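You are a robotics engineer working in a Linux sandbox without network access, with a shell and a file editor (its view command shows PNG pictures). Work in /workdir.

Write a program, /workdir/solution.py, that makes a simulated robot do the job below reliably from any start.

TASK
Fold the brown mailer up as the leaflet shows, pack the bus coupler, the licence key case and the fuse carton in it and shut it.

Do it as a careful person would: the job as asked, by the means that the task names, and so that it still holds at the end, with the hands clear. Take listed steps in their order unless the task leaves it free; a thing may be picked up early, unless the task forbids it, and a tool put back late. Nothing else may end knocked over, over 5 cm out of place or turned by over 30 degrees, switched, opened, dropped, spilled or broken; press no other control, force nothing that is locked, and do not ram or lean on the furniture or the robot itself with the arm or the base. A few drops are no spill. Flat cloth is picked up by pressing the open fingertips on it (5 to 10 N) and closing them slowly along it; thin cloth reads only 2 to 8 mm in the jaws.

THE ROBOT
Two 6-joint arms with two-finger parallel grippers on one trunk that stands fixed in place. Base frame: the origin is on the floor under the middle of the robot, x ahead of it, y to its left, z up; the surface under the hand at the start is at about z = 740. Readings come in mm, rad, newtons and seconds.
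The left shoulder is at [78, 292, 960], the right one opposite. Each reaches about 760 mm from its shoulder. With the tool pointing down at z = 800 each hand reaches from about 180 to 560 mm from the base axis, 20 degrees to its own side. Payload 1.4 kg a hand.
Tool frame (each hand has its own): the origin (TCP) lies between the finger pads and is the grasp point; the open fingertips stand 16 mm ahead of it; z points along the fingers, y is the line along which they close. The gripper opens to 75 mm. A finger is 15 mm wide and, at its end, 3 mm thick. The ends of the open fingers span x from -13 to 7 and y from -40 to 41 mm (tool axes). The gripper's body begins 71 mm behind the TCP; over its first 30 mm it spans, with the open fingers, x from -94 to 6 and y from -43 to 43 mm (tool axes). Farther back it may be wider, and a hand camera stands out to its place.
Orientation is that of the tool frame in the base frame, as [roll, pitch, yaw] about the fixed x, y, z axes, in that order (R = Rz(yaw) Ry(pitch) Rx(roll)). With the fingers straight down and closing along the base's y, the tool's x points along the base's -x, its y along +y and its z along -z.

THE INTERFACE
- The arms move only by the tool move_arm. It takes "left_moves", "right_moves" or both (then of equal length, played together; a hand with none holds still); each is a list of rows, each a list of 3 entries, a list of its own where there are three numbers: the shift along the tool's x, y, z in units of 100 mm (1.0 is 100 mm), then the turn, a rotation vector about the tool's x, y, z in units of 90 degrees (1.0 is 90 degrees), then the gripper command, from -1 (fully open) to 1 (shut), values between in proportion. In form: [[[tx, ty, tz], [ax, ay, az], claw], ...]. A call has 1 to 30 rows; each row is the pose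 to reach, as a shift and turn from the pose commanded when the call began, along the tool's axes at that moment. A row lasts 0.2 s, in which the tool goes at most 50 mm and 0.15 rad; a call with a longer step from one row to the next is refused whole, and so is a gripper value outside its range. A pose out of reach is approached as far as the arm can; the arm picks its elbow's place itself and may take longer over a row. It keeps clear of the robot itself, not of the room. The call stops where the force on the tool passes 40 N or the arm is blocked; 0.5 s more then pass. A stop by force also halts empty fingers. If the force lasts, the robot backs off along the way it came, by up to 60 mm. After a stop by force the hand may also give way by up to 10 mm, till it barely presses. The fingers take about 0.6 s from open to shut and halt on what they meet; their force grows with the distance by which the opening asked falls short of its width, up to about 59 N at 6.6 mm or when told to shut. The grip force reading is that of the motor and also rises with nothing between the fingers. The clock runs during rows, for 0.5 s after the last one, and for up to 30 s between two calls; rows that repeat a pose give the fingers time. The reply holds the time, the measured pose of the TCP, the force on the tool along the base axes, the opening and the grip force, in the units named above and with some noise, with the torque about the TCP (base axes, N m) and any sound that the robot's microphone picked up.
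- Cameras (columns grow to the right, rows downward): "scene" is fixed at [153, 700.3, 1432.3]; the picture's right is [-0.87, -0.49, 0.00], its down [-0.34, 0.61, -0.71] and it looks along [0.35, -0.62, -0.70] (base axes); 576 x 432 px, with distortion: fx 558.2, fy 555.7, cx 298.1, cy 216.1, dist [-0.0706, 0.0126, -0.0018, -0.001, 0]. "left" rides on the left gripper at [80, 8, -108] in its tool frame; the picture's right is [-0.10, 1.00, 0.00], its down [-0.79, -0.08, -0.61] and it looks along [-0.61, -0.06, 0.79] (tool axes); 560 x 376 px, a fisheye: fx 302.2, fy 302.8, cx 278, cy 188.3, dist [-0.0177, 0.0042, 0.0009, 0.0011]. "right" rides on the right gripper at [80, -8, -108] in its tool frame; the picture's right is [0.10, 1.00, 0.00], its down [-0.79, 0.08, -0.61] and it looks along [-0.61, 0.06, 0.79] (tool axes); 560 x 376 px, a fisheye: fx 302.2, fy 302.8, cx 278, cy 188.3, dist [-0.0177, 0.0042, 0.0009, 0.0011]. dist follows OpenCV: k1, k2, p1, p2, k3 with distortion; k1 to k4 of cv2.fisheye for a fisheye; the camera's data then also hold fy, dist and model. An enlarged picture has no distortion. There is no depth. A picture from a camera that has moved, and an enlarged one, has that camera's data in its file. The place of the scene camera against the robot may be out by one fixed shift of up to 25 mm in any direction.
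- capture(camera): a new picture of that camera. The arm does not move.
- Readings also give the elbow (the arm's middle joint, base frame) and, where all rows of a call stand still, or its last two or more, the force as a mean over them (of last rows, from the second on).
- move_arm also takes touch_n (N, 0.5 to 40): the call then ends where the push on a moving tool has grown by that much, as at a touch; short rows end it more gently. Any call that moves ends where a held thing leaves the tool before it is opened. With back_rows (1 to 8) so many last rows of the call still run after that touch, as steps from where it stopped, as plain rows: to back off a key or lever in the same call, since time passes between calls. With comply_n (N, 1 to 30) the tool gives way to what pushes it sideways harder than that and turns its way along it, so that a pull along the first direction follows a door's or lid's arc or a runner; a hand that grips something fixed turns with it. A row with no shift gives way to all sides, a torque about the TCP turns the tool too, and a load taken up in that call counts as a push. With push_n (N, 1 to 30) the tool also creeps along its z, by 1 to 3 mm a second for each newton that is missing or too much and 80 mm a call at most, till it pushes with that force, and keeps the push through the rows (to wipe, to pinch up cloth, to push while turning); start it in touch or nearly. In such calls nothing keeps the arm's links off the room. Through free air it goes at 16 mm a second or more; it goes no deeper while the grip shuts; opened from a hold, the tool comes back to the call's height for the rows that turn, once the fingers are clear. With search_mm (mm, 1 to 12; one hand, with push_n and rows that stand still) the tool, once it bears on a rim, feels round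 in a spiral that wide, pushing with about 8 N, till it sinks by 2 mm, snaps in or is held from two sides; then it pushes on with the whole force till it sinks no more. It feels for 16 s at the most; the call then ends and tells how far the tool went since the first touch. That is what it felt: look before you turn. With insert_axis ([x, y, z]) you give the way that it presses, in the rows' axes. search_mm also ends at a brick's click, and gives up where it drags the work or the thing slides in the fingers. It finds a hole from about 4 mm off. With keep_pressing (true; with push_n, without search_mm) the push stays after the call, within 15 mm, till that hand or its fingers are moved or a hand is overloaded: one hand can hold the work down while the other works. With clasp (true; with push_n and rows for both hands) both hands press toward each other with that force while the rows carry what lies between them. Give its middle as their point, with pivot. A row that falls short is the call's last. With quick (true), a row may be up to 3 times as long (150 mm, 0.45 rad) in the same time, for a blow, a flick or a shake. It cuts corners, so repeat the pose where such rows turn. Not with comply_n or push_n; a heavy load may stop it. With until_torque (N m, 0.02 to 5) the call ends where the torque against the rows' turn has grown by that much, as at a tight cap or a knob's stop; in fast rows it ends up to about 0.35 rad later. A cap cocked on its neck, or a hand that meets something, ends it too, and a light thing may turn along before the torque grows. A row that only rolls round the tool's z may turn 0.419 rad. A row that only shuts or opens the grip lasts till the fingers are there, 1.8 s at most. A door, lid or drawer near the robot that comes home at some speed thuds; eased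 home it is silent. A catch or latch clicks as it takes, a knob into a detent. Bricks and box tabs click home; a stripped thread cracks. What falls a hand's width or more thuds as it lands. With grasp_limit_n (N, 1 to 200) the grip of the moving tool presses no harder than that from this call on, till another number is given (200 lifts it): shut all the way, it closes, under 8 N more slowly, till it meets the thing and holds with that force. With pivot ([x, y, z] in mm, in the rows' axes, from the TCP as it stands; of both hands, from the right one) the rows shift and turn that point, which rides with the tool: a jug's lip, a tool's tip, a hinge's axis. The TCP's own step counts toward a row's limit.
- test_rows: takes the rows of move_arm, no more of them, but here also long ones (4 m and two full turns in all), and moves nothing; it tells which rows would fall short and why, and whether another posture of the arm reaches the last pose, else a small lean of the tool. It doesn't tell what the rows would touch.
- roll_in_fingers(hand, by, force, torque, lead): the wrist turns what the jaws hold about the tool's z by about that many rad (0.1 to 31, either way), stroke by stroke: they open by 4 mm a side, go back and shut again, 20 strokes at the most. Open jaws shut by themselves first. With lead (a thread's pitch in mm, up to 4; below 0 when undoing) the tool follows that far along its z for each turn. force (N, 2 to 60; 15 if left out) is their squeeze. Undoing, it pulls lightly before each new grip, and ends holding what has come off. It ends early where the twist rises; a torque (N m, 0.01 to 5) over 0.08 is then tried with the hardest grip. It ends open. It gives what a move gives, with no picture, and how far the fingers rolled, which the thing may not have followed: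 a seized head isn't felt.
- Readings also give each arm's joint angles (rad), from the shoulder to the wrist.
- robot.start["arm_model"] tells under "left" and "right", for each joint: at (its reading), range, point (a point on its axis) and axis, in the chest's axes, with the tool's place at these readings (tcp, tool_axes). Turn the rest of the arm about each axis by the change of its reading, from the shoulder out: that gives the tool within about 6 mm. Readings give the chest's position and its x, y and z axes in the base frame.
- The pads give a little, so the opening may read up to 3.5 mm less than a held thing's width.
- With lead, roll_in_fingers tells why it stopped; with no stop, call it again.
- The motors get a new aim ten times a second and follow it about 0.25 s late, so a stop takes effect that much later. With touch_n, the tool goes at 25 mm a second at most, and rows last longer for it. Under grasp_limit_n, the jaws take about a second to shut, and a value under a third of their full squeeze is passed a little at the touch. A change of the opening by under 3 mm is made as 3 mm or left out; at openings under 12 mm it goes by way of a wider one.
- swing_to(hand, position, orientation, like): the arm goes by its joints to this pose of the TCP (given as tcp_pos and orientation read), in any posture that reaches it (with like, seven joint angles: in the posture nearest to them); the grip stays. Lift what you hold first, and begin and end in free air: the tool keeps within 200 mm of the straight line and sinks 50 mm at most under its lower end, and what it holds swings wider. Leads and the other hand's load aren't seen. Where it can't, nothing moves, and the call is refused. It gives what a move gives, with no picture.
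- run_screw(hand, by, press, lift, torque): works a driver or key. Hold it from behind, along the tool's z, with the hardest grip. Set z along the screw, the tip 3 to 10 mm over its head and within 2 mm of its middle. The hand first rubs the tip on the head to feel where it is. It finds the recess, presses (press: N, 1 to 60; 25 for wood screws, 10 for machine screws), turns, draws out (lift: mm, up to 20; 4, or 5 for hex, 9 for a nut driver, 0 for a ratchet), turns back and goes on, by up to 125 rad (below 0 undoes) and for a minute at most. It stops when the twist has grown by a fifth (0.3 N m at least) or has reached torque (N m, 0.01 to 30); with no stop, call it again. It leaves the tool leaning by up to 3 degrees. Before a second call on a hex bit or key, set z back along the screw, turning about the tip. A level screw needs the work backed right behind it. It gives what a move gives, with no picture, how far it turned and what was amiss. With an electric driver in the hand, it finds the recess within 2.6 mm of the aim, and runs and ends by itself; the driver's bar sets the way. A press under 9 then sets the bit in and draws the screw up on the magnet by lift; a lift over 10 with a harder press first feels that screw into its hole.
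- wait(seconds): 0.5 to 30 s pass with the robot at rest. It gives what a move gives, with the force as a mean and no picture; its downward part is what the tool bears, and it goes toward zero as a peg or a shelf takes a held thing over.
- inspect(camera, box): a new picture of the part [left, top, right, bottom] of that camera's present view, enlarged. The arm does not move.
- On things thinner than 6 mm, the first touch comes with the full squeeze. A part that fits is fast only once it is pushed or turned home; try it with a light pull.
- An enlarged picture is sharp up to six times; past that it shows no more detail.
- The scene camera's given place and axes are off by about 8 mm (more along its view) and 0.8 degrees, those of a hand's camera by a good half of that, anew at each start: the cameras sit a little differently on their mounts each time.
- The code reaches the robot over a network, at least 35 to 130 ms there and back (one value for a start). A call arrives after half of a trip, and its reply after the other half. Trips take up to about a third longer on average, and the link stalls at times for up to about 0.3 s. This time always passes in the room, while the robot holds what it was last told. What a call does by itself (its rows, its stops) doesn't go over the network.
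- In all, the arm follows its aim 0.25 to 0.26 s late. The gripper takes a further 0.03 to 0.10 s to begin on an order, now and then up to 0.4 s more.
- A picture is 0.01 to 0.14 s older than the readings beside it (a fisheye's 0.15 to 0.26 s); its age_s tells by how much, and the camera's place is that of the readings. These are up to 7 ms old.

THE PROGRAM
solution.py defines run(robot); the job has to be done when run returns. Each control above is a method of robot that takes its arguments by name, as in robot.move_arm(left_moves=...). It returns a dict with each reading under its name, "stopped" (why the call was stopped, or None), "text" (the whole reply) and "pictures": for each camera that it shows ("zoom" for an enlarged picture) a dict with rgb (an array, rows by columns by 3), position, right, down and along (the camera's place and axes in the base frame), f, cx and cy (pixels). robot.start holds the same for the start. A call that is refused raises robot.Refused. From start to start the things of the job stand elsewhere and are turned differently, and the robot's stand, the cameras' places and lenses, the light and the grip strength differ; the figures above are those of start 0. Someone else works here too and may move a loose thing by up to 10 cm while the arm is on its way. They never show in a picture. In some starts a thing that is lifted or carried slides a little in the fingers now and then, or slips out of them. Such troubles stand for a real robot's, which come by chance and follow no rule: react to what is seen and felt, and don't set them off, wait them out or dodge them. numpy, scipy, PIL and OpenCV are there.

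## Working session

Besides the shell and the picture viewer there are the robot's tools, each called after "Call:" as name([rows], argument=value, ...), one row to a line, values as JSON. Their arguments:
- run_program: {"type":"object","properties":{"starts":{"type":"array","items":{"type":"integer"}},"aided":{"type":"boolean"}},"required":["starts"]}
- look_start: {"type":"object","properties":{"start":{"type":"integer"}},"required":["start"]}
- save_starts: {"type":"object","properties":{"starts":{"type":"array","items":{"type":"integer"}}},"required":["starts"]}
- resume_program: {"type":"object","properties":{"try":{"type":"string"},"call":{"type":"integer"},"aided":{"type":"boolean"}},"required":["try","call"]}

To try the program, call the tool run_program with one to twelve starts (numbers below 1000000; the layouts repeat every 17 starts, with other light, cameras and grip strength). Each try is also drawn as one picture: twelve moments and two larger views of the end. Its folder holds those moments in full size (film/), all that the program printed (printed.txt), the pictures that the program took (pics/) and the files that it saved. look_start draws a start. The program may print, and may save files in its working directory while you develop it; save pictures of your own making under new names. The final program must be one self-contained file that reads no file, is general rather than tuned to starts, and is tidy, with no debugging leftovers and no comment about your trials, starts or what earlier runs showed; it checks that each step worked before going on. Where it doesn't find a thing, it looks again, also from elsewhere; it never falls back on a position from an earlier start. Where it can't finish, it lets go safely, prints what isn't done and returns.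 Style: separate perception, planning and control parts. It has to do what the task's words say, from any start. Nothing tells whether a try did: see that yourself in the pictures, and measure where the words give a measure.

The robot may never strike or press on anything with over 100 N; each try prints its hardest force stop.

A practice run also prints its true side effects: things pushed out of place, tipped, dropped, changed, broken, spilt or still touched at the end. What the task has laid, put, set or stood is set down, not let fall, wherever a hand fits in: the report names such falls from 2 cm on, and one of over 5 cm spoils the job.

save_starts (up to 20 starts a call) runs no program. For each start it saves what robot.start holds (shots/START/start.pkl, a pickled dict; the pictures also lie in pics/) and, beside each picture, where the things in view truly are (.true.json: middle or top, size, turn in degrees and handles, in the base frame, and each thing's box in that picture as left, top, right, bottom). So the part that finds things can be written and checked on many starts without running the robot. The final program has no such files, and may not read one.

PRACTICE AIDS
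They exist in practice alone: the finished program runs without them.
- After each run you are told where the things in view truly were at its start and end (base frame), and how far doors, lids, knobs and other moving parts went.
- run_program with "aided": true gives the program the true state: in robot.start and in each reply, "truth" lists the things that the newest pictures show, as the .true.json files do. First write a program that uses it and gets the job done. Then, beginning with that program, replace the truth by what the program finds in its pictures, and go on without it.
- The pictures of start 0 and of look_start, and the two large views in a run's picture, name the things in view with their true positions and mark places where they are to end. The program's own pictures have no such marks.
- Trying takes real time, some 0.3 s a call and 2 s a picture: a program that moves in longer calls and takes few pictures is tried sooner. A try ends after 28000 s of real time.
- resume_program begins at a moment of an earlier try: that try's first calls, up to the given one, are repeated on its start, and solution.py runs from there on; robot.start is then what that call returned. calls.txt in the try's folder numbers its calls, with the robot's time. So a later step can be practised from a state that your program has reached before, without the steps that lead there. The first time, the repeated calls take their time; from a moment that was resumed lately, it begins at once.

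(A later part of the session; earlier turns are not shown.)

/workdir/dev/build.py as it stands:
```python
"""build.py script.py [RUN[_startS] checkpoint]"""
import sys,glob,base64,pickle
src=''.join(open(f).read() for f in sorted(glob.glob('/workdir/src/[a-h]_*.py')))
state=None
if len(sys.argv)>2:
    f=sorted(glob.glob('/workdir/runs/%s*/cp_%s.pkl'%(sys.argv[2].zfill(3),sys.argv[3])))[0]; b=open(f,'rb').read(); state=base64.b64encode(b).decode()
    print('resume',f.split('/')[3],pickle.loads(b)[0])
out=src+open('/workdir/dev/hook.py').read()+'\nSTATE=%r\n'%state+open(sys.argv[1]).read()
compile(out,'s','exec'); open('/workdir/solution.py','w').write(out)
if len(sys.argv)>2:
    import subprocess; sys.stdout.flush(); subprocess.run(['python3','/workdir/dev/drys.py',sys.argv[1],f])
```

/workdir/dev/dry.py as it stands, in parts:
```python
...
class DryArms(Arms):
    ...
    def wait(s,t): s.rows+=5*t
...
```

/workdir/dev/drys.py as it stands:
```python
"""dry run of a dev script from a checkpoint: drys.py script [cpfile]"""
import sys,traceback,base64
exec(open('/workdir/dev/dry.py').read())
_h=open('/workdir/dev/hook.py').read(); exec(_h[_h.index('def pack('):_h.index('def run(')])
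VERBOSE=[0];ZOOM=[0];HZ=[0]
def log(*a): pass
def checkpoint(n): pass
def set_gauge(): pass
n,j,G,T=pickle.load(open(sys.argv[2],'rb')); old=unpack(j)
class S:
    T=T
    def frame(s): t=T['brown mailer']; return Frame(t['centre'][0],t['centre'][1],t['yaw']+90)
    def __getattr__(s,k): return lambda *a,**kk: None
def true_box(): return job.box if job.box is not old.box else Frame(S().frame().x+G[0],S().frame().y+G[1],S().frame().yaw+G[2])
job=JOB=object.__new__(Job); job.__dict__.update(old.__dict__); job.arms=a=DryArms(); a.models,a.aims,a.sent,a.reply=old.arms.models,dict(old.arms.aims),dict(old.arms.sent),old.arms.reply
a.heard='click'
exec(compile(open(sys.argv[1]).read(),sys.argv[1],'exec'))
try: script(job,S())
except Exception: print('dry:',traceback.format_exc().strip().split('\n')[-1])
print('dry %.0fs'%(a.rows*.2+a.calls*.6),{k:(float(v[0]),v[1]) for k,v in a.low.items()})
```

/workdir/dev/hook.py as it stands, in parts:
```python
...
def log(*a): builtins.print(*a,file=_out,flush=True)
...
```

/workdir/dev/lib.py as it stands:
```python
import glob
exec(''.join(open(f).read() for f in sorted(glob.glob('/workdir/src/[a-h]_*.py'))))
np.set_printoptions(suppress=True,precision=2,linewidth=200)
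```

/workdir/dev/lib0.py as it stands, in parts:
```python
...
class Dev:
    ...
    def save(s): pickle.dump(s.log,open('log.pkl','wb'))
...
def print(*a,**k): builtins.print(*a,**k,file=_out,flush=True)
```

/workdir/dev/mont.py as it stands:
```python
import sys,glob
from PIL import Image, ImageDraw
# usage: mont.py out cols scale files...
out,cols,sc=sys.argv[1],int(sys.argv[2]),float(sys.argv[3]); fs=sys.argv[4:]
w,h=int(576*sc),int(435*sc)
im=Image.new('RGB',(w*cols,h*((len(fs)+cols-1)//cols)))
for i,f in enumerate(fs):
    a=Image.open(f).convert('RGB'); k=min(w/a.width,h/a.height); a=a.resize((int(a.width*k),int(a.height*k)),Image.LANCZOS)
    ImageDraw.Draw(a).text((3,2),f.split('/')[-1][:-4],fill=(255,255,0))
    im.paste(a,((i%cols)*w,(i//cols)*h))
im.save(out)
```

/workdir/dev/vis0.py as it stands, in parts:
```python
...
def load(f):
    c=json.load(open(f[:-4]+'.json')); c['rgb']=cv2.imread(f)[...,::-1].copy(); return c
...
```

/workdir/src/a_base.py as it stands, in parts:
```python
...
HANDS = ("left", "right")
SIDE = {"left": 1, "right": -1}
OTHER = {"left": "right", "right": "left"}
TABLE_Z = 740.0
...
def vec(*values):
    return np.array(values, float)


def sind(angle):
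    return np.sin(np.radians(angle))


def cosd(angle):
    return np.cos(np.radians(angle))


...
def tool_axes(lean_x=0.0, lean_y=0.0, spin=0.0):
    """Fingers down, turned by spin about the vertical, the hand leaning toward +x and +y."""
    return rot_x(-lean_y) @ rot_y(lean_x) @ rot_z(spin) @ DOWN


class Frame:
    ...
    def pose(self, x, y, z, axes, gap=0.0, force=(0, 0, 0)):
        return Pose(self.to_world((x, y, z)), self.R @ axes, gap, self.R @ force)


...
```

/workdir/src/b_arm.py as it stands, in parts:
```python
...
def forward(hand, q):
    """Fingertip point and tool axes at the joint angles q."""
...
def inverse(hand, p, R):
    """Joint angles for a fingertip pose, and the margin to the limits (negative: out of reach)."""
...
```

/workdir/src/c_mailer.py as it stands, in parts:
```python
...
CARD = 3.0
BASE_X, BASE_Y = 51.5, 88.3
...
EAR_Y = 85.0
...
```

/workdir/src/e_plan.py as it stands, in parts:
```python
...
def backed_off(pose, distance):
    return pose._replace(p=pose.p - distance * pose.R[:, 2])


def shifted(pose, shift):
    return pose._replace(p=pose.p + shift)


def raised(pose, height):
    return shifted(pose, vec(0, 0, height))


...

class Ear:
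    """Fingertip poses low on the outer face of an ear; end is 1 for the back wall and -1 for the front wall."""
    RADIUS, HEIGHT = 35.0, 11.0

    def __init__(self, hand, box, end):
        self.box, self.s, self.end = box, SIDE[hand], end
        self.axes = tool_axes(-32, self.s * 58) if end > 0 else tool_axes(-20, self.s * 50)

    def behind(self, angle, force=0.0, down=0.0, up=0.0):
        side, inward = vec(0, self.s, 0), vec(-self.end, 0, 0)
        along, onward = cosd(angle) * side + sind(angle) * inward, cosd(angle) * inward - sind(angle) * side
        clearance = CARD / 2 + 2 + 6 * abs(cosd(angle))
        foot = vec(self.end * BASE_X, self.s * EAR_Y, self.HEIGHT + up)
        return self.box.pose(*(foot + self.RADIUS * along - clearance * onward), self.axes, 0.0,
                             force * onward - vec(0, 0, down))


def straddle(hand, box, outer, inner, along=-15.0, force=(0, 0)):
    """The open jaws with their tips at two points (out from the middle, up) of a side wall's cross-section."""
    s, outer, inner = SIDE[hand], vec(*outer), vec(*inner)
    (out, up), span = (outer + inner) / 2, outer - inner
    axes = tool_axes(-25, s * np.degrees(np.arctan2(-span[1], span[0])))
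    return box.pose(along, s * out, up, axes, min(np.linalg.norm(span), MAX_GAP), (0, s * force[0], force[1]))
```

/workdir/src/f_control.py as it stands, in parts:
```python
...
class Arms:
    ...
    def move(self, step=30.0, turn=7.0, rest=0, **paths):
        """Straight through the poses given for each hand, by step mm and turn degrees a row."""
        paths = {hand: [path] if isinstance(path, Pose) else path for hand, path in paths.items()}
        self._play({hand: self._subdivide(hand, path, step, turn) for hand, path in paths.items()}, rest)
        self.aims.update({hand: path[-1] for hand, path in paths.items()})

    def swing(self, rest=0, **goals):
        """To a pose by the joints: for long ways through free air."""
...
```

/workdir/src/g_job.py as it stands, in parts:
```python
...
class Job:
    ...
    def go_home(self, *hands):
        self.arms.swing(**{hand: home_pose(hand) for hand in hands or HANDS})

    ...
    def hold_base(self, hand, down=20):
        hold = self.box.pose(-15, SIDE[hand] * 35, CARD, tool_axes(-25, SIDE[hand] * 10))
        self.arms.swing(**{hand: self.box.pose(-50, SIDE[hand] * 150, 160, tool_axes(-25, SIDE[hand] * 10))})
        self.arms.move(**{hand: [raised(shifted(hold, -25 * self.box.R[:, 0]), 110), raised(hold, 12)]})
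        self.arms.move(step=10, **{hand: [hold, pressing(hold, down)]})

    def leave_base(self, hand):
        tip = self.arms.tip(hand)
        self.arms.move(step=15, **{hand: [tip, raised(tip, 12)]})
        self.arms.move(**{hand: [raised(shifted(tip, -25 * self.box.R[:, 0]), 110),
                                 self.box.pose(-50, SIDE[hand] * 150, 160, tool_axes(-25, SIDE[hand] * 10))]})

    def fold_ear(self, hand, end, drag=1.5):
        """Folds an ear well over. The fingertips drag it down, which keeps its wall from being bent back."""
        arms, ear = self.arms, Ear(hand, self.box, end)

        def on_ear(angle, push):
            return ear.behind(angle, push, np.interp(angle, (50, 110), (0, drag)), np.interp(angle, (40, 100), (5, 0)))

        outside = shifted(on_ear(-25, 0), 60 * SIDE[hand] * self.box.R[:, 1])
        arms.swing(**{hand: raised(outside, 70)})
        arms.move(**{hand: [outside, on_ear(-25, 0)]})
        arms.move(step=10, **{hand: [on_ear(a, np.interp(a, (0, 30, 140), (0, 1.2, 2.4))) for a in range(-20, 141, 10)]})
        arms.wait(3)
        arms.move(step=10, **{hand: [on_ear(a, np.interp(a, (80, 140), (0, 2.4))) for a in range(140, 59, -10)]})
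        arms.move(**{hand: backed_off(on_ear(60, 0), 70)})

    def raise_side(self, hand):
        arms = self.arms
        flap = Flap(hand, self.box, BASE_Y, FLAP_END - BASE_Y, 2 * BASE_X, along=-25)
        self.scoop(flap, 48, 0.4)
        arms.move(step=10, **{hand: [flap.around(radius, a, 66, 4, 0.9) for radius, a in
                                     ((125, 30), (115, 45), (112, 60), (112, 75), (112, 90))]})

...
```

Call:
resume_program(try="051_start4", call=239, aided=true)

```text
start 4: the program ran to its end; ended at 645 s after 22 calls; force stops 0; side effects: none; picture: runs/056_start4/film.png
truly, at the start (base frame, mm): brown mailer middle [416.0, 20.0, 741.0], turned -101.0 degrees; bus coupler middle [386.0, -275.0, 748.0], turned 7.0 degrees; brown mailer inside top [420.0, 19.0, 743.0], turned -101.0 degrees; licence key case middle [608.0, -228.0, 748.0], turned -155.0 degrees; fuse carton middle [596.0, 397.0, 748.0], turned 22.0 degrees; brown mailer right front ear middle [311.0, -70.0, 741.0], turned to -0.0 degrees (shut 90.0, open 0.0); brown mailer right wall top middle [385.0, -140.0, 741.0], turned to -0.0 degrees (shut 90.0, open 0.0); brown mailer right inner wall middle [378.0, -177.0, 741.0], turned to -0.0 degrees (shut 90.0, open 0.0); brown mailer right outer wall middle [392.0, -102.0, 741.0], turned to -0.0 degrees (shut 90.0, open 0.0); brown mailer left front ear middle [353.0, 142.0, 741.0], turned to -0.0 degrees (shut 90.0, open 0.0); brown mailer front wall middle [331.0, 36.0, 741.0], turned to 0.0 degrees (shut 90.0, open 0.0); brown mailer right back ear middle [479.0, -102.0, 741.0], turned to 0.0 degrees (shut 90.0, open 0.0); brown mailer left outer wall middle [440.0, 141.0, 741.0], turned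 to -0.0 degrees (shut 90.0, open 0.0); brown mailer left wall top middle [447.0, 180.0, 741.0], turned to -0.0 degrees (shut 90.0, open 0.0); brown mailer back wall middle [502.0, 3.0, 741.0], turned to -0.0 degrees (shut 90.0, open 0.0); brown mailer left inner wall middle [454.0, 217.0, 741.0], turned to -0.0 degrees (shut 90.0, open 0.0)
truly, at the end (base frame, mm): brown mailer middle [413.0, -12.0, 741.0], turned -92.0 degrees; bus coupler middle [386.0, -276.0, 748.0], turned 6.0 degrees; brown mailer inside top [417.0, -12.0, 743.0], turned -92.0 degrees; fuse carton middle [596.0, 397.0, 748.0], turned 22.0 degrees; earplugs middle [352.0, -510.0, 762.0], turned -90.0 degrees; brown mailer right inner wall middle [407.0, -213.0, 743.0], turned to 0.3 degrees (shut 90.0, open 0.0); brown mailer right wall top middle [408.0, -175.0, 742.0], turned to 0.5 degrees (shut 90.0, open 0.0); brown mailer right front ear middle [369.0, -99.0, 781.0], turned to 82.1 degrees (shut 90.0, open 0.0); brown mailer right lid wing middle [501.0, -118.0, 855.0], turned to -0.5 degrees (shut 90.0, open 0.0); brown mailer left wall top middle [415.0, 73.0, 813.0], turned to 75.1 degrees (shut 90.0, open 0.0); brown mailer right outer wall middle [409.0, -136.0, 742.0], turned to 0.4 degrees (shut 90.0, open 0.0); brown mailer left front ear middle [374.0, 74.0, 781.0], turned to 89.2 degrees (shut 90.0, open 0.0); brown mailer right back ear middle [453.0, -104.0, 781.0], turned to 74.1 degrees (shut 90.0, open 0.0); brown mailer left outer wall middle [415.0, 77.0, 777.0], turned to 89.5 degrees (shut 90.0, open 0.0); brown mailer left inner wall middle [415.0, 70.0, 780.0], turned to 104.1 degrees (shut 90.0, open 0.0); brown mailer left lid wing middle [507.0, 89.0, 855.0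], turned to -0.5 degrees (shut 90.0, open 0.0)
truly, parts that move: brown mailer right front ear turns from 90 (shut) to 0 (open) degrees: -0 at the start, -0 to 82.2 on the way, 82.1 at the end; brown mailer right wall top turns from 90 (shut) to 0 (open) degrees: -0 at the start, -0 to 0.5 on the way, 0.5 at the end; brown mailer right inner wall turns from 90 (shut) to 0 (open) degrees: -0 at the start, -0.1 to 0.3 on the way, 0.3 at the end; brown mailer right outer wall turns from 90 (shut) to 0 (open) degrees: -0 at the start, -0 to 0.4 on the way, 0.4 at the end; brown mailer left front ear turns from 90 (shut) to 0 (open) degrees: -0 at the start, -0 to 89.2 on the way, 89.2 at the end; brown mailer front wall turns from 90 (shut) to 0 (open) degrees: 0 at the start, 0 to 70.7 on the way, 70.7 at the end; brown mailer right back ear turns from 90 (shut) to 0 (open) degrees: 0 at the start, 0 to 74.1 on the way, 74.1 at the end; brown mailer left outer wall turns from 90 (shut) to 0 (open) degrees: -0 at the start, -0 to 89.5 on the way, 89.5 at the end
```

```bash
cd /workdir; d=$(ls -d runs/* | tail -1); echo $d; tail -n +5 $d/out.txt | cut -c1-190 ; python3 dev/mont.py tmp/m.png 3 .8 $d/pics/*zoom.png
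```

```text
runs/056_start4
244 l [82 55 18] d[ -7   5 -16] F[ 1.1 -0.6  0.5] | B=63 F=68 lbe=89 lfe=89 liw=97 low=89 lwt=83 rbe=74 rfe=82 | [ 2 -9  2] -1
245 r [-93  36 141] d[ -6  -4 -11] F[0.6 0.6 1.8] | B=63 F=68 lbe=89 lfe=89 liw=97 low=89 lwt=83 rbe=74 rfe=82 | [  2 -10   2] -1
246 r [-95  36  35] d[-8 -4 -7] F[ 2.   0.8 -0.2] | B=63 F=68 lbe=89 lfe=89 liw=97 low=89 lwt=83 rbe=74 rfe=82 | [  2 -10   2] -1
247 l [76 54 24] d[ -7   4 -17] F[ 1.1 -0.1  0.7] r [-86  36  41] d[-9 -4 -8] F[0.9 0.4 0.4] | B=63 F=68 lbe=89 lfe=89 liw=97 low=89 lwt=83 rbe=74 rfe=82 | [  0 -10   4] -0 tilt 1
250 l [71 52 30] d[-10   2 -13] F[ 0.1 -0.2  0.9] r [-76  35  46] d[-1 -5 -4] F[1.3 0.6 0.8] | B=64 F=68 lbe=89 lfe=89 liw=97 low=89 lwt=83 rbe=74 rfe=82 | [ -1 -13   5] -0 tilt 2
251 l [69 52 32] d[-11   2 -11] F[-1.2 -0.8  1.5] r [-73  33  48] d[ 0 -7 -3] F[2.9 0.9 0.9] | B=68 F=69 lbe=89 lfe=89 liw=97 low=89 lwt=83 rbe=74 rfe=82 | [  2 -13   7] -0 tilt 2
252 l [70 53 34] d[ -8   3 -10] F[-3.3 -1.2  1.8] r [-69  31  52] d[ 2 -9  0] F[4.8 1.4 0.3] | B=68 F=69 lbe=89 lfe=89 liw=97 low=89 lwt=83 rbe=74 rfe=82 | [  4 -13   9] 1 tilt 3
253 l [70 53 36] d[ -5   3 -10] F[-6.2 -1.2  2.3] r [-68  30  57] d[  0 -10   4] F[ 7.9  1.8 -1.6] | B=68 F=69 lbe=89 lfe=89 liw=97 low=89 lwt=82 rbe=74 rfe=82 | [  4 -13  12] 1 tilt 4
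254 l [70 56 34] d[  0   6 -14] F[-7.4 -1.3  2.2] r [-68  31  54] d[-6 -9  0] F[ 8.2  1.3 -1.1] | B=69 F=70 lbe=89 lfe=89 liw=98 low=89 lwt=81 rbe=74 rfe=82 | [  6 -11   9] 2 tilt 4
255 l [70 57 34] d[  5   7 -16] F[-9.1 -0.3  1.8] r [-71  33  49] d[-14  -7  -6] F[ 9.   1.1 -0.7] | B=69 F=70 lbe=89 lfe=89 liw=100 low=89 lwt=80 rbe=74 rfe=82 | [ 6 -9  7] 1 tilt 3
256 l [69 57 34] d[  3   7 -16] F[-11.8  -0.5   2.1] r [-69  32  51] d[-13  -8  -4] F[12.4  1.5 -1.5] | B=70 F=71 lbe=89 lfe=89 liw=102 low=89 lwt=77 rbe=74 rfe=82 | [ 6 -9  8] 2 tilt 3
258 l [82 56 27] d[ -3   6 -12] F[ 0.7 -1.3  0.6] r [-90  32  35] d[ -9  -8 -11] F[0.6 0.7 1.6] | B=70 F=71 lbe=89 lfe=89 liw=104 low=90 lwt=75 rbe=74 rfe=82 | [ 13 -12   2] -1
259 l [ 81 191  29] d[ -4   1 -10] F[0.6 0.4 0.6] r [-89  34 141] d[ -6  -6 -14] F[0.3 0.8 2.9] | B=70 F=71 lbe=89 lfe=89 liw=104 low=90 lwt=75 rfe=82 | [ 12 -12   1] -1
260 l [-143  328  233] d[ 1  0 -2] F[ 0.4 -0.1  1.3] r [-137 -333  237] d[ 1 -2  2] F[ 0.6  1.1 -2. ] | lfe=89 liw=104 low=90 lwt=75 rbe=74 rfe=82 | [ 12 -12   1] -1
== checkpoint home call 261 t=645 (401.1, 0.6, -0.6 deg) (413.0, -12.0, -2.0 deg) lfe=89 liw=104 low=90 lwt=75 rbe=74 rfe=82
```

View /workdir/tmp/m.png

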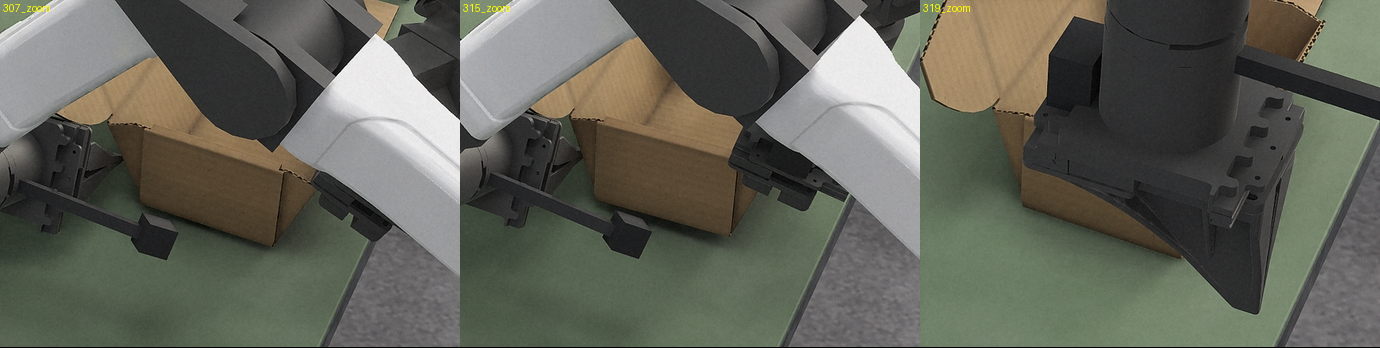

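```bash
cd /workdir
python3 - <<'EOF'
p='/workdir/src/e_plan.py'; s=open(p).read()
a=s.index('class Ear:'); b=s.index('def straddle')
s=s[:a]+'''class Ear:
    """Fingertip poses low on the outer face of an ear; end is 1 for the back wall and -1 for the front wall."""
    HEIGHT = 13.0

    def __init__(self, hand, box, end, wall_angle):
        self.box, self.s = box, SIDE[hand]
        self.inward = vec(-end * sind(wall_angle), 0, cosd(wall_angle))
        self.foot = vec(end * (BASE_X + self.HEIGHT * cosd(wall_angle)), self.s * EAR_Y, CARD / 2 + self.HEIGHT)
        self.axes = tool_axes(-32, self.s * 55) if end > 0 else tool_axes(-12, self.s * 48)

    def behind(self, angle, share=1.0):
        """Past the right angle the fingertips slide outward on the ear, which keeps them from bending its wall back."""
        side = vec(0, self.s, 0)
        along, onward = cosd(angle) * side + sind(angle) * self.inward, cosd(angle) * self.inward - sind(angle) * side
        radius = np.interp(angle, (20, 90, 120, 145), (33, 23, 27, 38))
        clearance = CARD / 2 + 2 + 6 * abs(cosd(angle))
        push = share * np.interp(angle, (0, 20, 90, 145), (0, 1.0, 3.0, 3.0))
        force = push * (onward + np.interp(angle, (80, 130), (0, 0.9)) * along)
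        return self.box.pose(*(self.foot + radius * along - clearance * onward), self.axes, 0.0, force)


'''+s[b:]
open(p,'w').write(s)
p='/workdir/src/g_job.py'; s=open(p).read()
a=s.index('    def fold_ear'); b=s.index('    def raise_side')
s=s[:a]+'''    def fold_ear(self, hand, end, wall_angle):
        arms, ear = self.arms, Ear(hand, self.box, end, wall_angle)
        outside = shifted(ear.behind(-20), 60 * SIDE[hand] * self.box.R[:, 1])
        arms.swing(**{hand: raised(outside, 70)})
        arms.move(**{hand: [outside, ear.behind(-20)]})
        arms.move(step=10, **{hand: [ear.behind(a) for a in range(-15, 146, 10)]})
        arms.wait(3)
        arms.move(step=10, **{hand: [ear.behind(a, np.interp(a, (80, 145), (0, 1))) for a in range(140, 59, -10)]})
        arms.move(**{hand: backed_off(ear.behind(60, 0), 70)})

'''+s[b:]
open(p,'w').write(s)
EOF
cat > dev/s2.py <<'EOF'
def script(job,spy):
    VERBOSE[0]=True; arms=job.arms; job.box=true_box()
    A=lambda n: spy.T['brown mailer %s wall'%n]['now']
    for hand in ('right','left'):
        job.hold_base(OTHER[hand])
        job.fold_ear(hand,1,A('back')); job.fold_ear(hand,-1,A('front')); job.go_home(hand)
        if hand=='right': job.leave_base('left')
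    checkpoint('ears')
EOF
cd dev; python3 build.py s2.py 48 ahead
```

```text
resume 048_start4 167
dry 83s {}
```

Call:
resume_program(try="048_start4", call=167, aided=true)

```text
start 4: the program ran to its end; ended at 543 s after 34 calls; force stops 0; side effects: parcel box is still touched; picture: runs/057_start4/film.png
truly, at the start (base frame, mm): brown mailer middle [416.0, 20.0, 741.0], turned -101.0 degrees; bus coupler middle [386.0, -275.0, 748.0], turned 7.0 degrees; brown mailer inside top [420.0, 19.0, 743.0], turned -101.0 degrees; licence key case middle [608.0, -228.0, 748.0], turned -155.0 degrees; fuse carton middle [596.0, 397.0, 748.0], turned 22.0 degrees; brown mailer right front ear middle [311.0, -70.0, 741.0], turned to -0.0 degrees (shut 90.0, open 0.0); brown mailer right wall top middle [385.0, -140.0, 741.0], turned to -0.0 degrees (shut 90.0, open 0.0); brown mailer right inner wall middle [378.0, -177.0, 741.0], turned to -0.0 degrees (shut 90.0, open 0.0); brown mailer right outer wall middle [392.0, -102.0, 741.0], turned to -0.0 degrees (shut 90.0, open 0.0); brown mailer left front ear middle [353.0, 142.0, 741.0], turned to -0.0 degrees (shut 90.0, open 0.0); brown mailer front wall middle [331.0, 36.0, 741.0], turned to 0.0 degrees (shut 90.0, open 0.0); brown mailer right back ear middle [479.0, -102.0, 741.0], turned to 0.0 degrees (shut 90.0, open 0.0); brown mailer left outer wall middle [440.0, 141.0, 741.0], turned to -0.0 degrees (shut 90.0, open 0.0); brown mailer left wall top middle [447.0, 180.0, 741.0], turned to -0.0 degrees (shut 90.0, open 0.0); brown mailer back wall middle [502.0, 3.0, 741.0], turned to -0.0 degrees (shut 90.0, open 0.0); brown mailer left inner wall middle [454.0, 217.0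, 741.0], turned to -0.0 degrees (shut 90.0, open 0.0)
truly, at the end (base frame, mm): brown mailer middle [405.0, 2.0, 741.0], turned -90.0 degrees; bus coupler middle [386.0, -275.0, 748.0], turned 7.0 degrees; brown mailer inside top [409.0, 2.0, 743.0], turned -90.0 degrees; licence key case middle [608.0, -228.0, 748.0], turned -155.0 degrees; fuse carton middle [596.0, 397.0, 748.0], turned 22.0 degrees; brown mailer front wall middle [342.0, 1.0, 774.0], turned to 69.7 degrees (shut 90.0, open 0.0); brown mailer right front ear middle [363.0, -86.0, 781.0], turned to 83.0 degrees (shut 90.0, open 0.0); brown mailer right back ear middle [449.0, -87.0, 782.0], turned to 79.2 degrees (shut 90.0, open 0.0); brown mailer right outer wall middle [406.0, -122.0, 742.0], turned to 0.2 degrees (shut 90.0, open 0.0); brown mailer back wall middle [470.0, 2.0, 774.0], turned to 67.4 degrees (shut 90.0, open 0.0); brown mailer left front ear middle [363.0, 90.0, 781.0], turned to 81.8 degrees (shut 90.0, open 0.0); brown mailer right wall top middle [406.0, -161.0, 742.0], turned to -0.0 degrees (shut 90.0, open 0.0); brown mailer left back ear middle [449.0, 91.0, 782.0], turned to 80.0 degrees (shut 90.0, open 0.0); brown mailer lid middle [502.0, 2.0, 854.0], turned to 1.5 degrees (shut 90.0, open 0.0); brown mailer left outer wall middle [405.0, 126.0, 742.0], turned to 0.1 degrees (shut 90.0, open 0.0); brown mailer right lid wing middle [502.0, -101.0, 853.0], turned to -0.6 degrees (shut 90.0, open 0.0)
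truly, parts that move: brown mailer right front ear turns from 90 (shut) to 0 (open) degrees: -0 at the start, -0 to 145.3 on the way, 83 at the end; brown mailer right wall top turns from 90 (shut) to 0 (open) degrees: -0 at the start, -0 to -0 on the way, -0 at the end; brown mailer right inner wall turns from 90 (shut) to 0 (open) degrees: -0 at the start, -0 to -0 on the way, -0 at the end; brown mailer right outer wall turns from 90 (shut) to 0 (open) degrees: -0 at the start, -0 to 0.4 on the way, 0.2 at the end; brown mailer left front ear turns from 90 (shut) to 0 (open) degrees: -0 at the start, -0 to 143.2 on the way, 81.8 at the end; brown mailer front wall turns from 90 (shut) to 0 (open) degrees: 0 at the start, 0 to 79.3 on the way, 69.7 at the end; brown mailer right back ear turns from 90 (shut) to 0 (open) degrees: 0 at the start, -14.8 to 139.3 on the way, 79.2 at the end; brown mailer left outer wall turns from 90 (shut) to 0 (open) degrees: -0 at the start, -0 to 0.1 on the way, 0.1 at the end
```

```bash
cd /workdir; d=$(ls -d runs/* | tail -1); echo $d; cut -c1-150 $d/out.txt | grep -v ' 23[0-9]\] d'
```

```text
runs/057_start4
168 l [-49 149 164] d[ 1 -1  4] F[ 1.2 -0.8 -2.5] | B=71 F=79 lbe=-7 | [4 0 1] 1
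169 l [-17  35  17] d[-2  0  2] F[ 0.7 -0.6 -1.7] | B=71 F=79 lbe=-7 rbe=-7 | [4 0 1] 1
170 l [-20  37   1] d[-5  2 -2] F[ -0.   -0.6 -20.3] | B=71 F=79 lbe=-7 rbe=-7 | [4 0 1] 1
171 r [  75 -176   78] d[ 0 -3  0] F[ 1.6  2.1 -0.6] | B=71 F=79 lbe=-7 rbe=-7 | [4 0 1] 1
172 r [  83 -122   10] d[ 9 -9  2] F[ 0.   3.2 -1. ] | B=71 F=79 lbe=-7 rbe=-15 | [4 0 1] 1
173 r [ 24 -51  31] d[-5  8  8] F[ 2.2  3.3 -1.4] | B=68 F=79 lbe=-7 rbe=139 | [4 0 1] 2
175 r [  36 -104   22] d[-1  0  1] F[-0.3  0.1 -0.5] | B=68 F=79 lbe=-7 rbe=79 | [4 0 1] 2
176 r [  -2 -153   55] d[-1  0  0] F[ 0.1  0.3 -0. ] | B=68 F=79 lbe=-7 rbe=79 | [4 0 1] 2
177 r [ -74 -173   79] d[-1 -1 -1] F[0.4 0.2 0.4] | B=68 F=79 lbe=-7 rbe=79 | [4 0 1] 2
178 r [ -68 -120    8] d[ 5 -7 -2] F[-0.1  4.4 -1.8] | B=68 F=79 lbe=-7 rbe=79 rfe=7 | [4 1 1] 1
179 r [-28 -49  27] d[-2  9  7] F[-0.7  0.6 -0.2] | B=68 F=72 lbe=-7 rbe=79 rfe=145 | [4 1 1] 1
181 r [ -35 -104   17] d[-1  0 -1] F[ 0.2 -0.5  0.6] | B=68 F=72 lbe=-7 rbe=79 rfe=83 | [4 1 1] 1
182 r [ -51 -155   63] d[-2  0 -1] F[-0.  -0.6  0.4] | B=68 F=72 lbe=-7 rbe=79 rfe=83 | [4 1 1] 1
184 l [-22  38  10] d[-2  1 -3] F[-0.1  0.2  1.2] | B=68 F=72 lbe=-7 rbe=79 rfe=83 | [4 1 1] 1
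185 l [-47 149 160] d[ 3 -1  0] F[-0.7  0.4  1.1] | B=68 F=72 lbe=-7 rbe=79 rfe=83 | [4 1 1] 1
186 r [ -49 -149  162] d[1 1 2] F[ 0.6  0.3 -1.2] | lbe=-7 rbe=79 rfe=83 | [4 1 1] 1
187 r [-17 -34  16] d[-2  1  1] F[ 0.1  0.2 -0.7] | B=68 F=72 lbe=-7 rbe=79 rfe=83 | [4 1 1] 1
188 r [-22 -37   0] d[-7 -2 -3] F[  0.8   0.8 -20. ] | B=68 F=72 rbe=79 rfe=83 | [4 1 1] 1
189 l [ 76 171  80] d[ 1 -1  3] F[-0.6  0.4  0.2] | B=68 F=72 lbe=-7 rbe=79 rfe=83 | [4 1 1] 1
190 l [ 83 122   8] d[ 8 10  1] F[ 0.8 -3.4 -1. ] | B=68 F=72 lbe=-13 rbe=79 rfe=83 | [4 1 1] 1
191 l [26 50 32] d[-4 -9  7] F[ 1.5 -1.9 -0.8] | B=67 F=72 lbe=140 rbe=79 rfe=83 | [4 0 1] 1
193 l [ 37 104  23] d[-1  0  1] F[-0.2 -0.  -0.5] | B=67 F=72 lbe=80 rbe=79 rfe=83 | [4 0 1] 1
194 l [  1 152  57] d[ 1 -1  0] F[-0.5  1.   0.8] | B=67 F=72 lbe=80 rbe=79 rfe=83 | [4 0 1] 1
195 l [-75 172  77] d[ 0 -1 -1] F[-0.4  1.4  1.2] | B=67 F=72 lbe=80 rbe=79 rfe=83 | [4 0 1] 1
196 l [-72 122   8] d[2 9 0] F[ 1.6 -8.7 -5.2] | B=67 F=72 lbe=80 lfe=2 rbe=79 rfe=83 | [4 0 1] 1
197 l [-30  49  32] d[-2 -9  9] F[-0.6 -1.5 -1.1] | B=67 F=70 lbe=80 lfe=143 rbe=79 rfe=83 | [4 0 1] 1
199 l [-34 103  21] d[ 2 -1  0] F[0.1 0.3 0.5] | B=67 F=70 lbe=80 lfe=82 rbe=79 rfe=83 | [4 0 1] 1
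200 l [-50 154  67] d[ 0 -1  0] F[ 0.4 -0.   0.1] | B=67 F=70 lbe=80 lfe=82 rbe=79 rfe=83 | [4 0 1] 1
== checkpoint ears call 201 t=543 (401.1, 1.6, -0.6 deg) (405.0, 2.0, 0.0 deg) B=67 F=70 lbe=80 lfe=82 rbe=79 rfe=83
```

```bash
cd /workdir; cat runs/043_start4/out.txt | cut -c1-170 | tail -32; tail -32 runs/043_start4/solution.py | cut -c1-220; ls runs/030_start4/*.pkl runs/037*/*.pkl
```

```text
== checkpoint under call 125 t=279 (403.1, 26.6, 96.4 deg) (407.0, 27.0, 97.0 deg) B=69 F=39 lbe=-7 rbe=-7
60 0 60.7 M104  60.7 M104 -> 39.0 M10 [-0. -4.  1.]
80 0 76.2 M157  76.2 M157 -> 39.4 M4 [-0. -4.  1.]
80 5 75.7 M180  75.9 M176 -> 40.2 M6 [-0. -4.  1.]
100 0 94.8 M285  94.8 M285 -> 47.6 M-1 [-0. -4.  1.]
100 5 96.4 M206  96.5 M200 -> 55.0 M27 [-0. -4.  1.]
120 0 116.1 M241  116.1 M241 -> 61.4 M42 [-0. -4.  1.]
120 5 116.3 M280  116.7 M256 -> 67.8 M56 [-0. -4.  1.]
120 15 117.8 M199  118.1 M176 -> 69.4 M23 [ 1. -4.  1.]
135 0 133.1 M205  133.1 M205 -> 73.8 M15 [ 1. -4.  1.]
135 5 132.3 M252  132.3 M251 -> 77.7 M0 [ 1. -4.  1.]
150 0 133.5 M799  133.5 M799 -> 78.5 M28 [ 1. -4.  1.]
150 5 133.6 M796  133.6 M810 -> 79.2 M50 [ 1. -4.  1.]
79.2
== checkpoint creased call 156 t=430 (403.1, 26.6, 96.4 deg) (407.0, 28.0, 97.0 deg) B=69 F=79 lbe=-7 rbe=-7
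    global JOB
    spy=Spy(robot); JOB=Job(spy)
    if STATE:
        n,j,GAUGE[0],T=pickle.loads(base64.b64decode(STATE)); old=unpack(j); JOB.arms.__dict__.update({k:v for k,v in old.arms.__dict__.items() if k!='robot'})
        JOB.__dict__.update({k:v for k,v in old.__dict__.items() if k!='arms'}); spy.n=n; spy.T={**T,**spy.T}
    try: script(JOB,spy)
    except Exception: log(traceback.format_exc()[-900:])
    pickle.dump(spy.L,open('log.pkl','wb'))

STATE='gASV4VMAAAAAAAAoS3mMAkBvlIwDSm9ilH2UKIwEYXJtc5RoAIwEQXJtc5R9lCiMBXJvYm90lE6MBXJlcGx5lH2UKIwHc3RvcHBlZJROjAR0ZXh0lFj6AgAAdGltZTogMjY2LjkKbGVmdF90Y3BfcG9zOiBbMjY0LjAsIDMyNi43LCA5OTAuNF0KbGVmdF9vcmllbnRhdGlvbjogWy0zL
def script(job,spy):
    arms=job.arms; job.box=true_box(); work = job.box.turned(-90)
    hold = work.pose(-25, 14, CARD, tool_axes(-10, 0))
    arms.move(left=[work.pose(-120, 250, 200, tool_axes(-10)), work.pose(-120, 0, 200, tool_axes(-10)), work.pose(-60, 10, 100, tool_axes(-10)), raised(hold, 12)])
    arms.move(step=10, left=[hold, pressing(hold, 25)])
    flap = Flap("right", work, BASE_X, WALL,170,-20)
    def F(): return spy.T['brown mailer front wall']['now']
    def on(a,f=0): return flap.around(56,a,np.interp(a,(55,90,140),(62,45,55)),4,f)
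    arms.swing(right=flap.at(130,80,50)); arms.move(right=[flap.at(85,20,62),on(28)])
    checkpoint('under')
    def M():
        o,u=flap.locate(arms.tip('right')); f=work.R.T@arms.push('right'); return (f[1]*u+f[2]*o)
    rest=39
    for top,holds in [(60,[0]),(80,[0,5]),(100,[0,5]),(120,[0,5,15]),(135,[0,5]),(150,[0,5])]:
      for h in holds:
        arms.move(step=14,right=[on(a,3*np.clip((a-rest)/30,0,1)) for a in range(int(rest),top+1,5)]+[on(top,3)]); m=F(); mm=M()
        if h: arms.wait(h)
        m2=F(); mm2=M()
        arms.move(step=10,right=[on(a,2*np.clip((a-rest-15)/40,0,1)) for a in np.linspace(top,max(rest-12,30),16)]); rest=F(); 
        log(top,h,'%.1f M%.0f  %.1f M%.0f -> %.1f M%.0f'%(m,mm,m2,mm2,rest,M()),np.round(job.box.to_local(spy.T['brown mailer']['centre'])))
    arms.wait(20); log(F())
    checkpoint('creased')
runs/030_start4/cp_back.pkl
runs/030_start4/cp_cal.pkl
runs/030_start4/cp_side.pkl
runs/030_start4/log.pkl
runs/037_start4/cp_back.pkl
runs/037_start4/cp_front.pkl
runs/037_start4/log.pkl
```

```bash
cd /workdir; cat > dev/sag.py <<'EOF'
exec(open('/workdir/dev/lib.py').read())
import pickle
R=[]
for f in sorted(glob.glob('/workdir/runs/0[2-9]*/log.pkl')):
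    L=pickle.load(open(f,'rb')); prev={}
    for n,r in L:
        if 'cmd' not in r: continue
        for h in HANDS:
            q=np.array(r[h+'_joint angles'])[[0,1,3,4,5,6]]; c=r['cmd'][h]
            Rm=Rotation.from_euler('xyz',r[h+'_orientation']).as_matrix(); p=vec(*r[h+'_tcp_pos'])+16*Rm[:,2]; q=inverse(h,p,Rm)[0]
            if h in prev and np.abs(c-prev[h]).max()>.05 and forward(h,c)[0][2]>TABLE_Z+75 and not r['stopped']:
                R.append((SIDE[h],*c,*(q-c),*np.sign(c-prev[h])))
            prev[h]=c
R=np.array(R); np.save('/workdir/tmp/sag.npy',R); print(R.shape)
q,e,d=R[:,1:7],np.degrees(R[:,7:13]),R[:,13:19]
print('mean',e.mean(0),'sd',e.std(0))
a2=q[:,1]; a3=q[:,1]+q[:,2]-np.pi/2; a4=a3+q[:,3]-np.pi/2
X=np.column_stack([np.ones(len(q)),np.sin(a2),np.cos(a3),np.sin(a3),np.sin(a4),np.cos(a4),np.cos(q[:,4])])
for j in range(6):
    A=np.column_stack([X,d[:,j]]); k=np.abs(e[:,j])<5; w=np.linalg.lstsq(A[k],e[k,j],rcond=None)[0]; print(j,w,'res %.2f'%(e[k,j]-A[k]@w).std())
EOF
python3 dev/sag.py
```

```text
Traceback (most recent call last):
  File "/workdir/dev/sag.py", line 6, in <module>
    for n,r in L:
        ^^^
ValueError: too many values to unpack (expected 2)
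```

```bash
cd /workdir; sed -i 's/runs\/0\[2-9\]\*/runs\/0[3-9]*/; s/    for n,r in L:/    for n,r in [x for x in L if len(x)==2]:/' dev/sag.py; python3 dev/sag.py
```

```text
(161, 19)
mean [ 0.02  0.16 -0.08  0.09  0.02  0.  ] sd [0.27 0.45 0.54 0.49 0.34 0.32]
0 [ 0.2  -0.06 -0.42 -0.56 -0.03  0.43  0.11 -0.04] res 0.25
1 [ 0.18 -0.24  0.94  0.91  0.39 -1.17 -0.16 -0.22] res 0.38
2 [-0.39  0.25  0.1  -0.16 -0.17  0.17  0.22 -0.18] res 0.50
3 [-0.42 -0.12  1.14  1.09  0.22 -0.89 -0.09  0.01] res 0.49
4 [-0.61 -0.14  0.73  0.    0.08 -0.04  0.56 -0.19] res 0.24
5 [-0.03  0.18 -1.23 -1.11 -0.5   1.48 -0.01 -0.06] res 0.30
```

```bash
cd /workdir; cat > dev/sag2.py <<'EOF'
exec(open('/workdir/dev/lib.py').read())
import pickle,sys
for n,r in pickle.load(open(glob.glob('/workdir/runs/%s*/log.pkl'%sys.argv[1])[0],'rb')):
    if int(sys.argv[2])<=n<=int(sys.argv[3]):
        for h in HANDS:
            c=r['cmd'][h]; Rm=Rotation.from_euler('xyz',r[h+'_orientation']).as_matrix(); p=vec(*r[h+'_tcp_pos'])+16*Rm[:,2]; q=inverse(h,p,Rm)[0]
            print(n,h[0],np.degrees(c).round(0),np.degrees(q-c).round(1),(p-forward(h,c)[0]).round(0))
EOF
python3 dev/sag2.py 056 243 247;python3 dev/sag2.py 056 258 260
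```

```text
243 l [-12.  35. 106.  39.  33.  -7.] [-0.3  0.2 -0.   0.5  0.6 -0.1] [-2.  3. -2.]
243 r [ 25.  -4. 125.  30.  90.  27.] [-0.4  1.  -0.9  2.1  0.  -0.9] [-3. -5. -4.]
244 l [10. 68. 68. 31. 27. 17.] [-0.3  1.1  0.4  0.7 -0.1 -1.2] [ -6.   4. -10.]
244 r [ 25.  -4. 125.  30.  90.  27.] [-0.4  1.1 -1.   2.1  0.1 -0.8] [-3. -5. -3.]
245 l [10. 68. 68. 31. 27. 17.] [-0.3  1.   0.4  0.8 -0.1 -1.2] [ -6.   3. -10.]
245 r [ 68.  31.  88.  46. 117. -25.] [-0.1  1.  -0.4  1.3 -1.2  0.3] [-4. -3. -8.]
246 l [10. 68. 68. 31. 27. 17.] [-0.3  1.   0.4  0.8 -0.1 -1.2] [ -6.   3. -10.]
246 r [ 68.  41.  98.  25. 117. -25.] [ 0.1  0.5 -0.7  2.2 -1.2  0.5] [-6. -3. -4.]
247 l [10. 65. 71. 29. 27. 17.] [-0.2  1.4  0.   0.7 -0.1 -0.8] [ -6.   3. -11.]
247 r [ 65.  41.  95.  30. 112. -27.] [ 0.4  0.5  0.1  1.  -0.5  0.4] [-7. -3. -5.]
258 l [10. 66. 70. 30. 27. 17.] [-0.3  0.4  0.3  0.7  0.9 -0.6] [-2.  4. -7.]
258 r [ 67.  41.  97.  27. 116. -26.] [ 0.1  0.8  0.2  1.4 -1.   0. ] [-7. -6. -8.]
259 l [ -7.  76.  50.  71.  27. -18.] [ 0.1  0.6 -0.1  0.2  0.5  0.3] [-3. -0. -4.]
259 r [ 67.  31.  88.  46. 117. -25.] [-0.3  1.3 -0.3  1.5 -1.6 -0.1] [ -4.  -5. -11.]
260 l [ -8.  -5. 106.  79.  88.  -7.] [ 0.2  1.1 -0.4  0.3  0.1 -0.1] [ 1.  0. -2.]
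260 r [ -8.  -7. 108.  76.  88.  -8.] [ 1.   1.4 -1.5  1.2  1.6  0.5] [ 1. -1.  2.]
```

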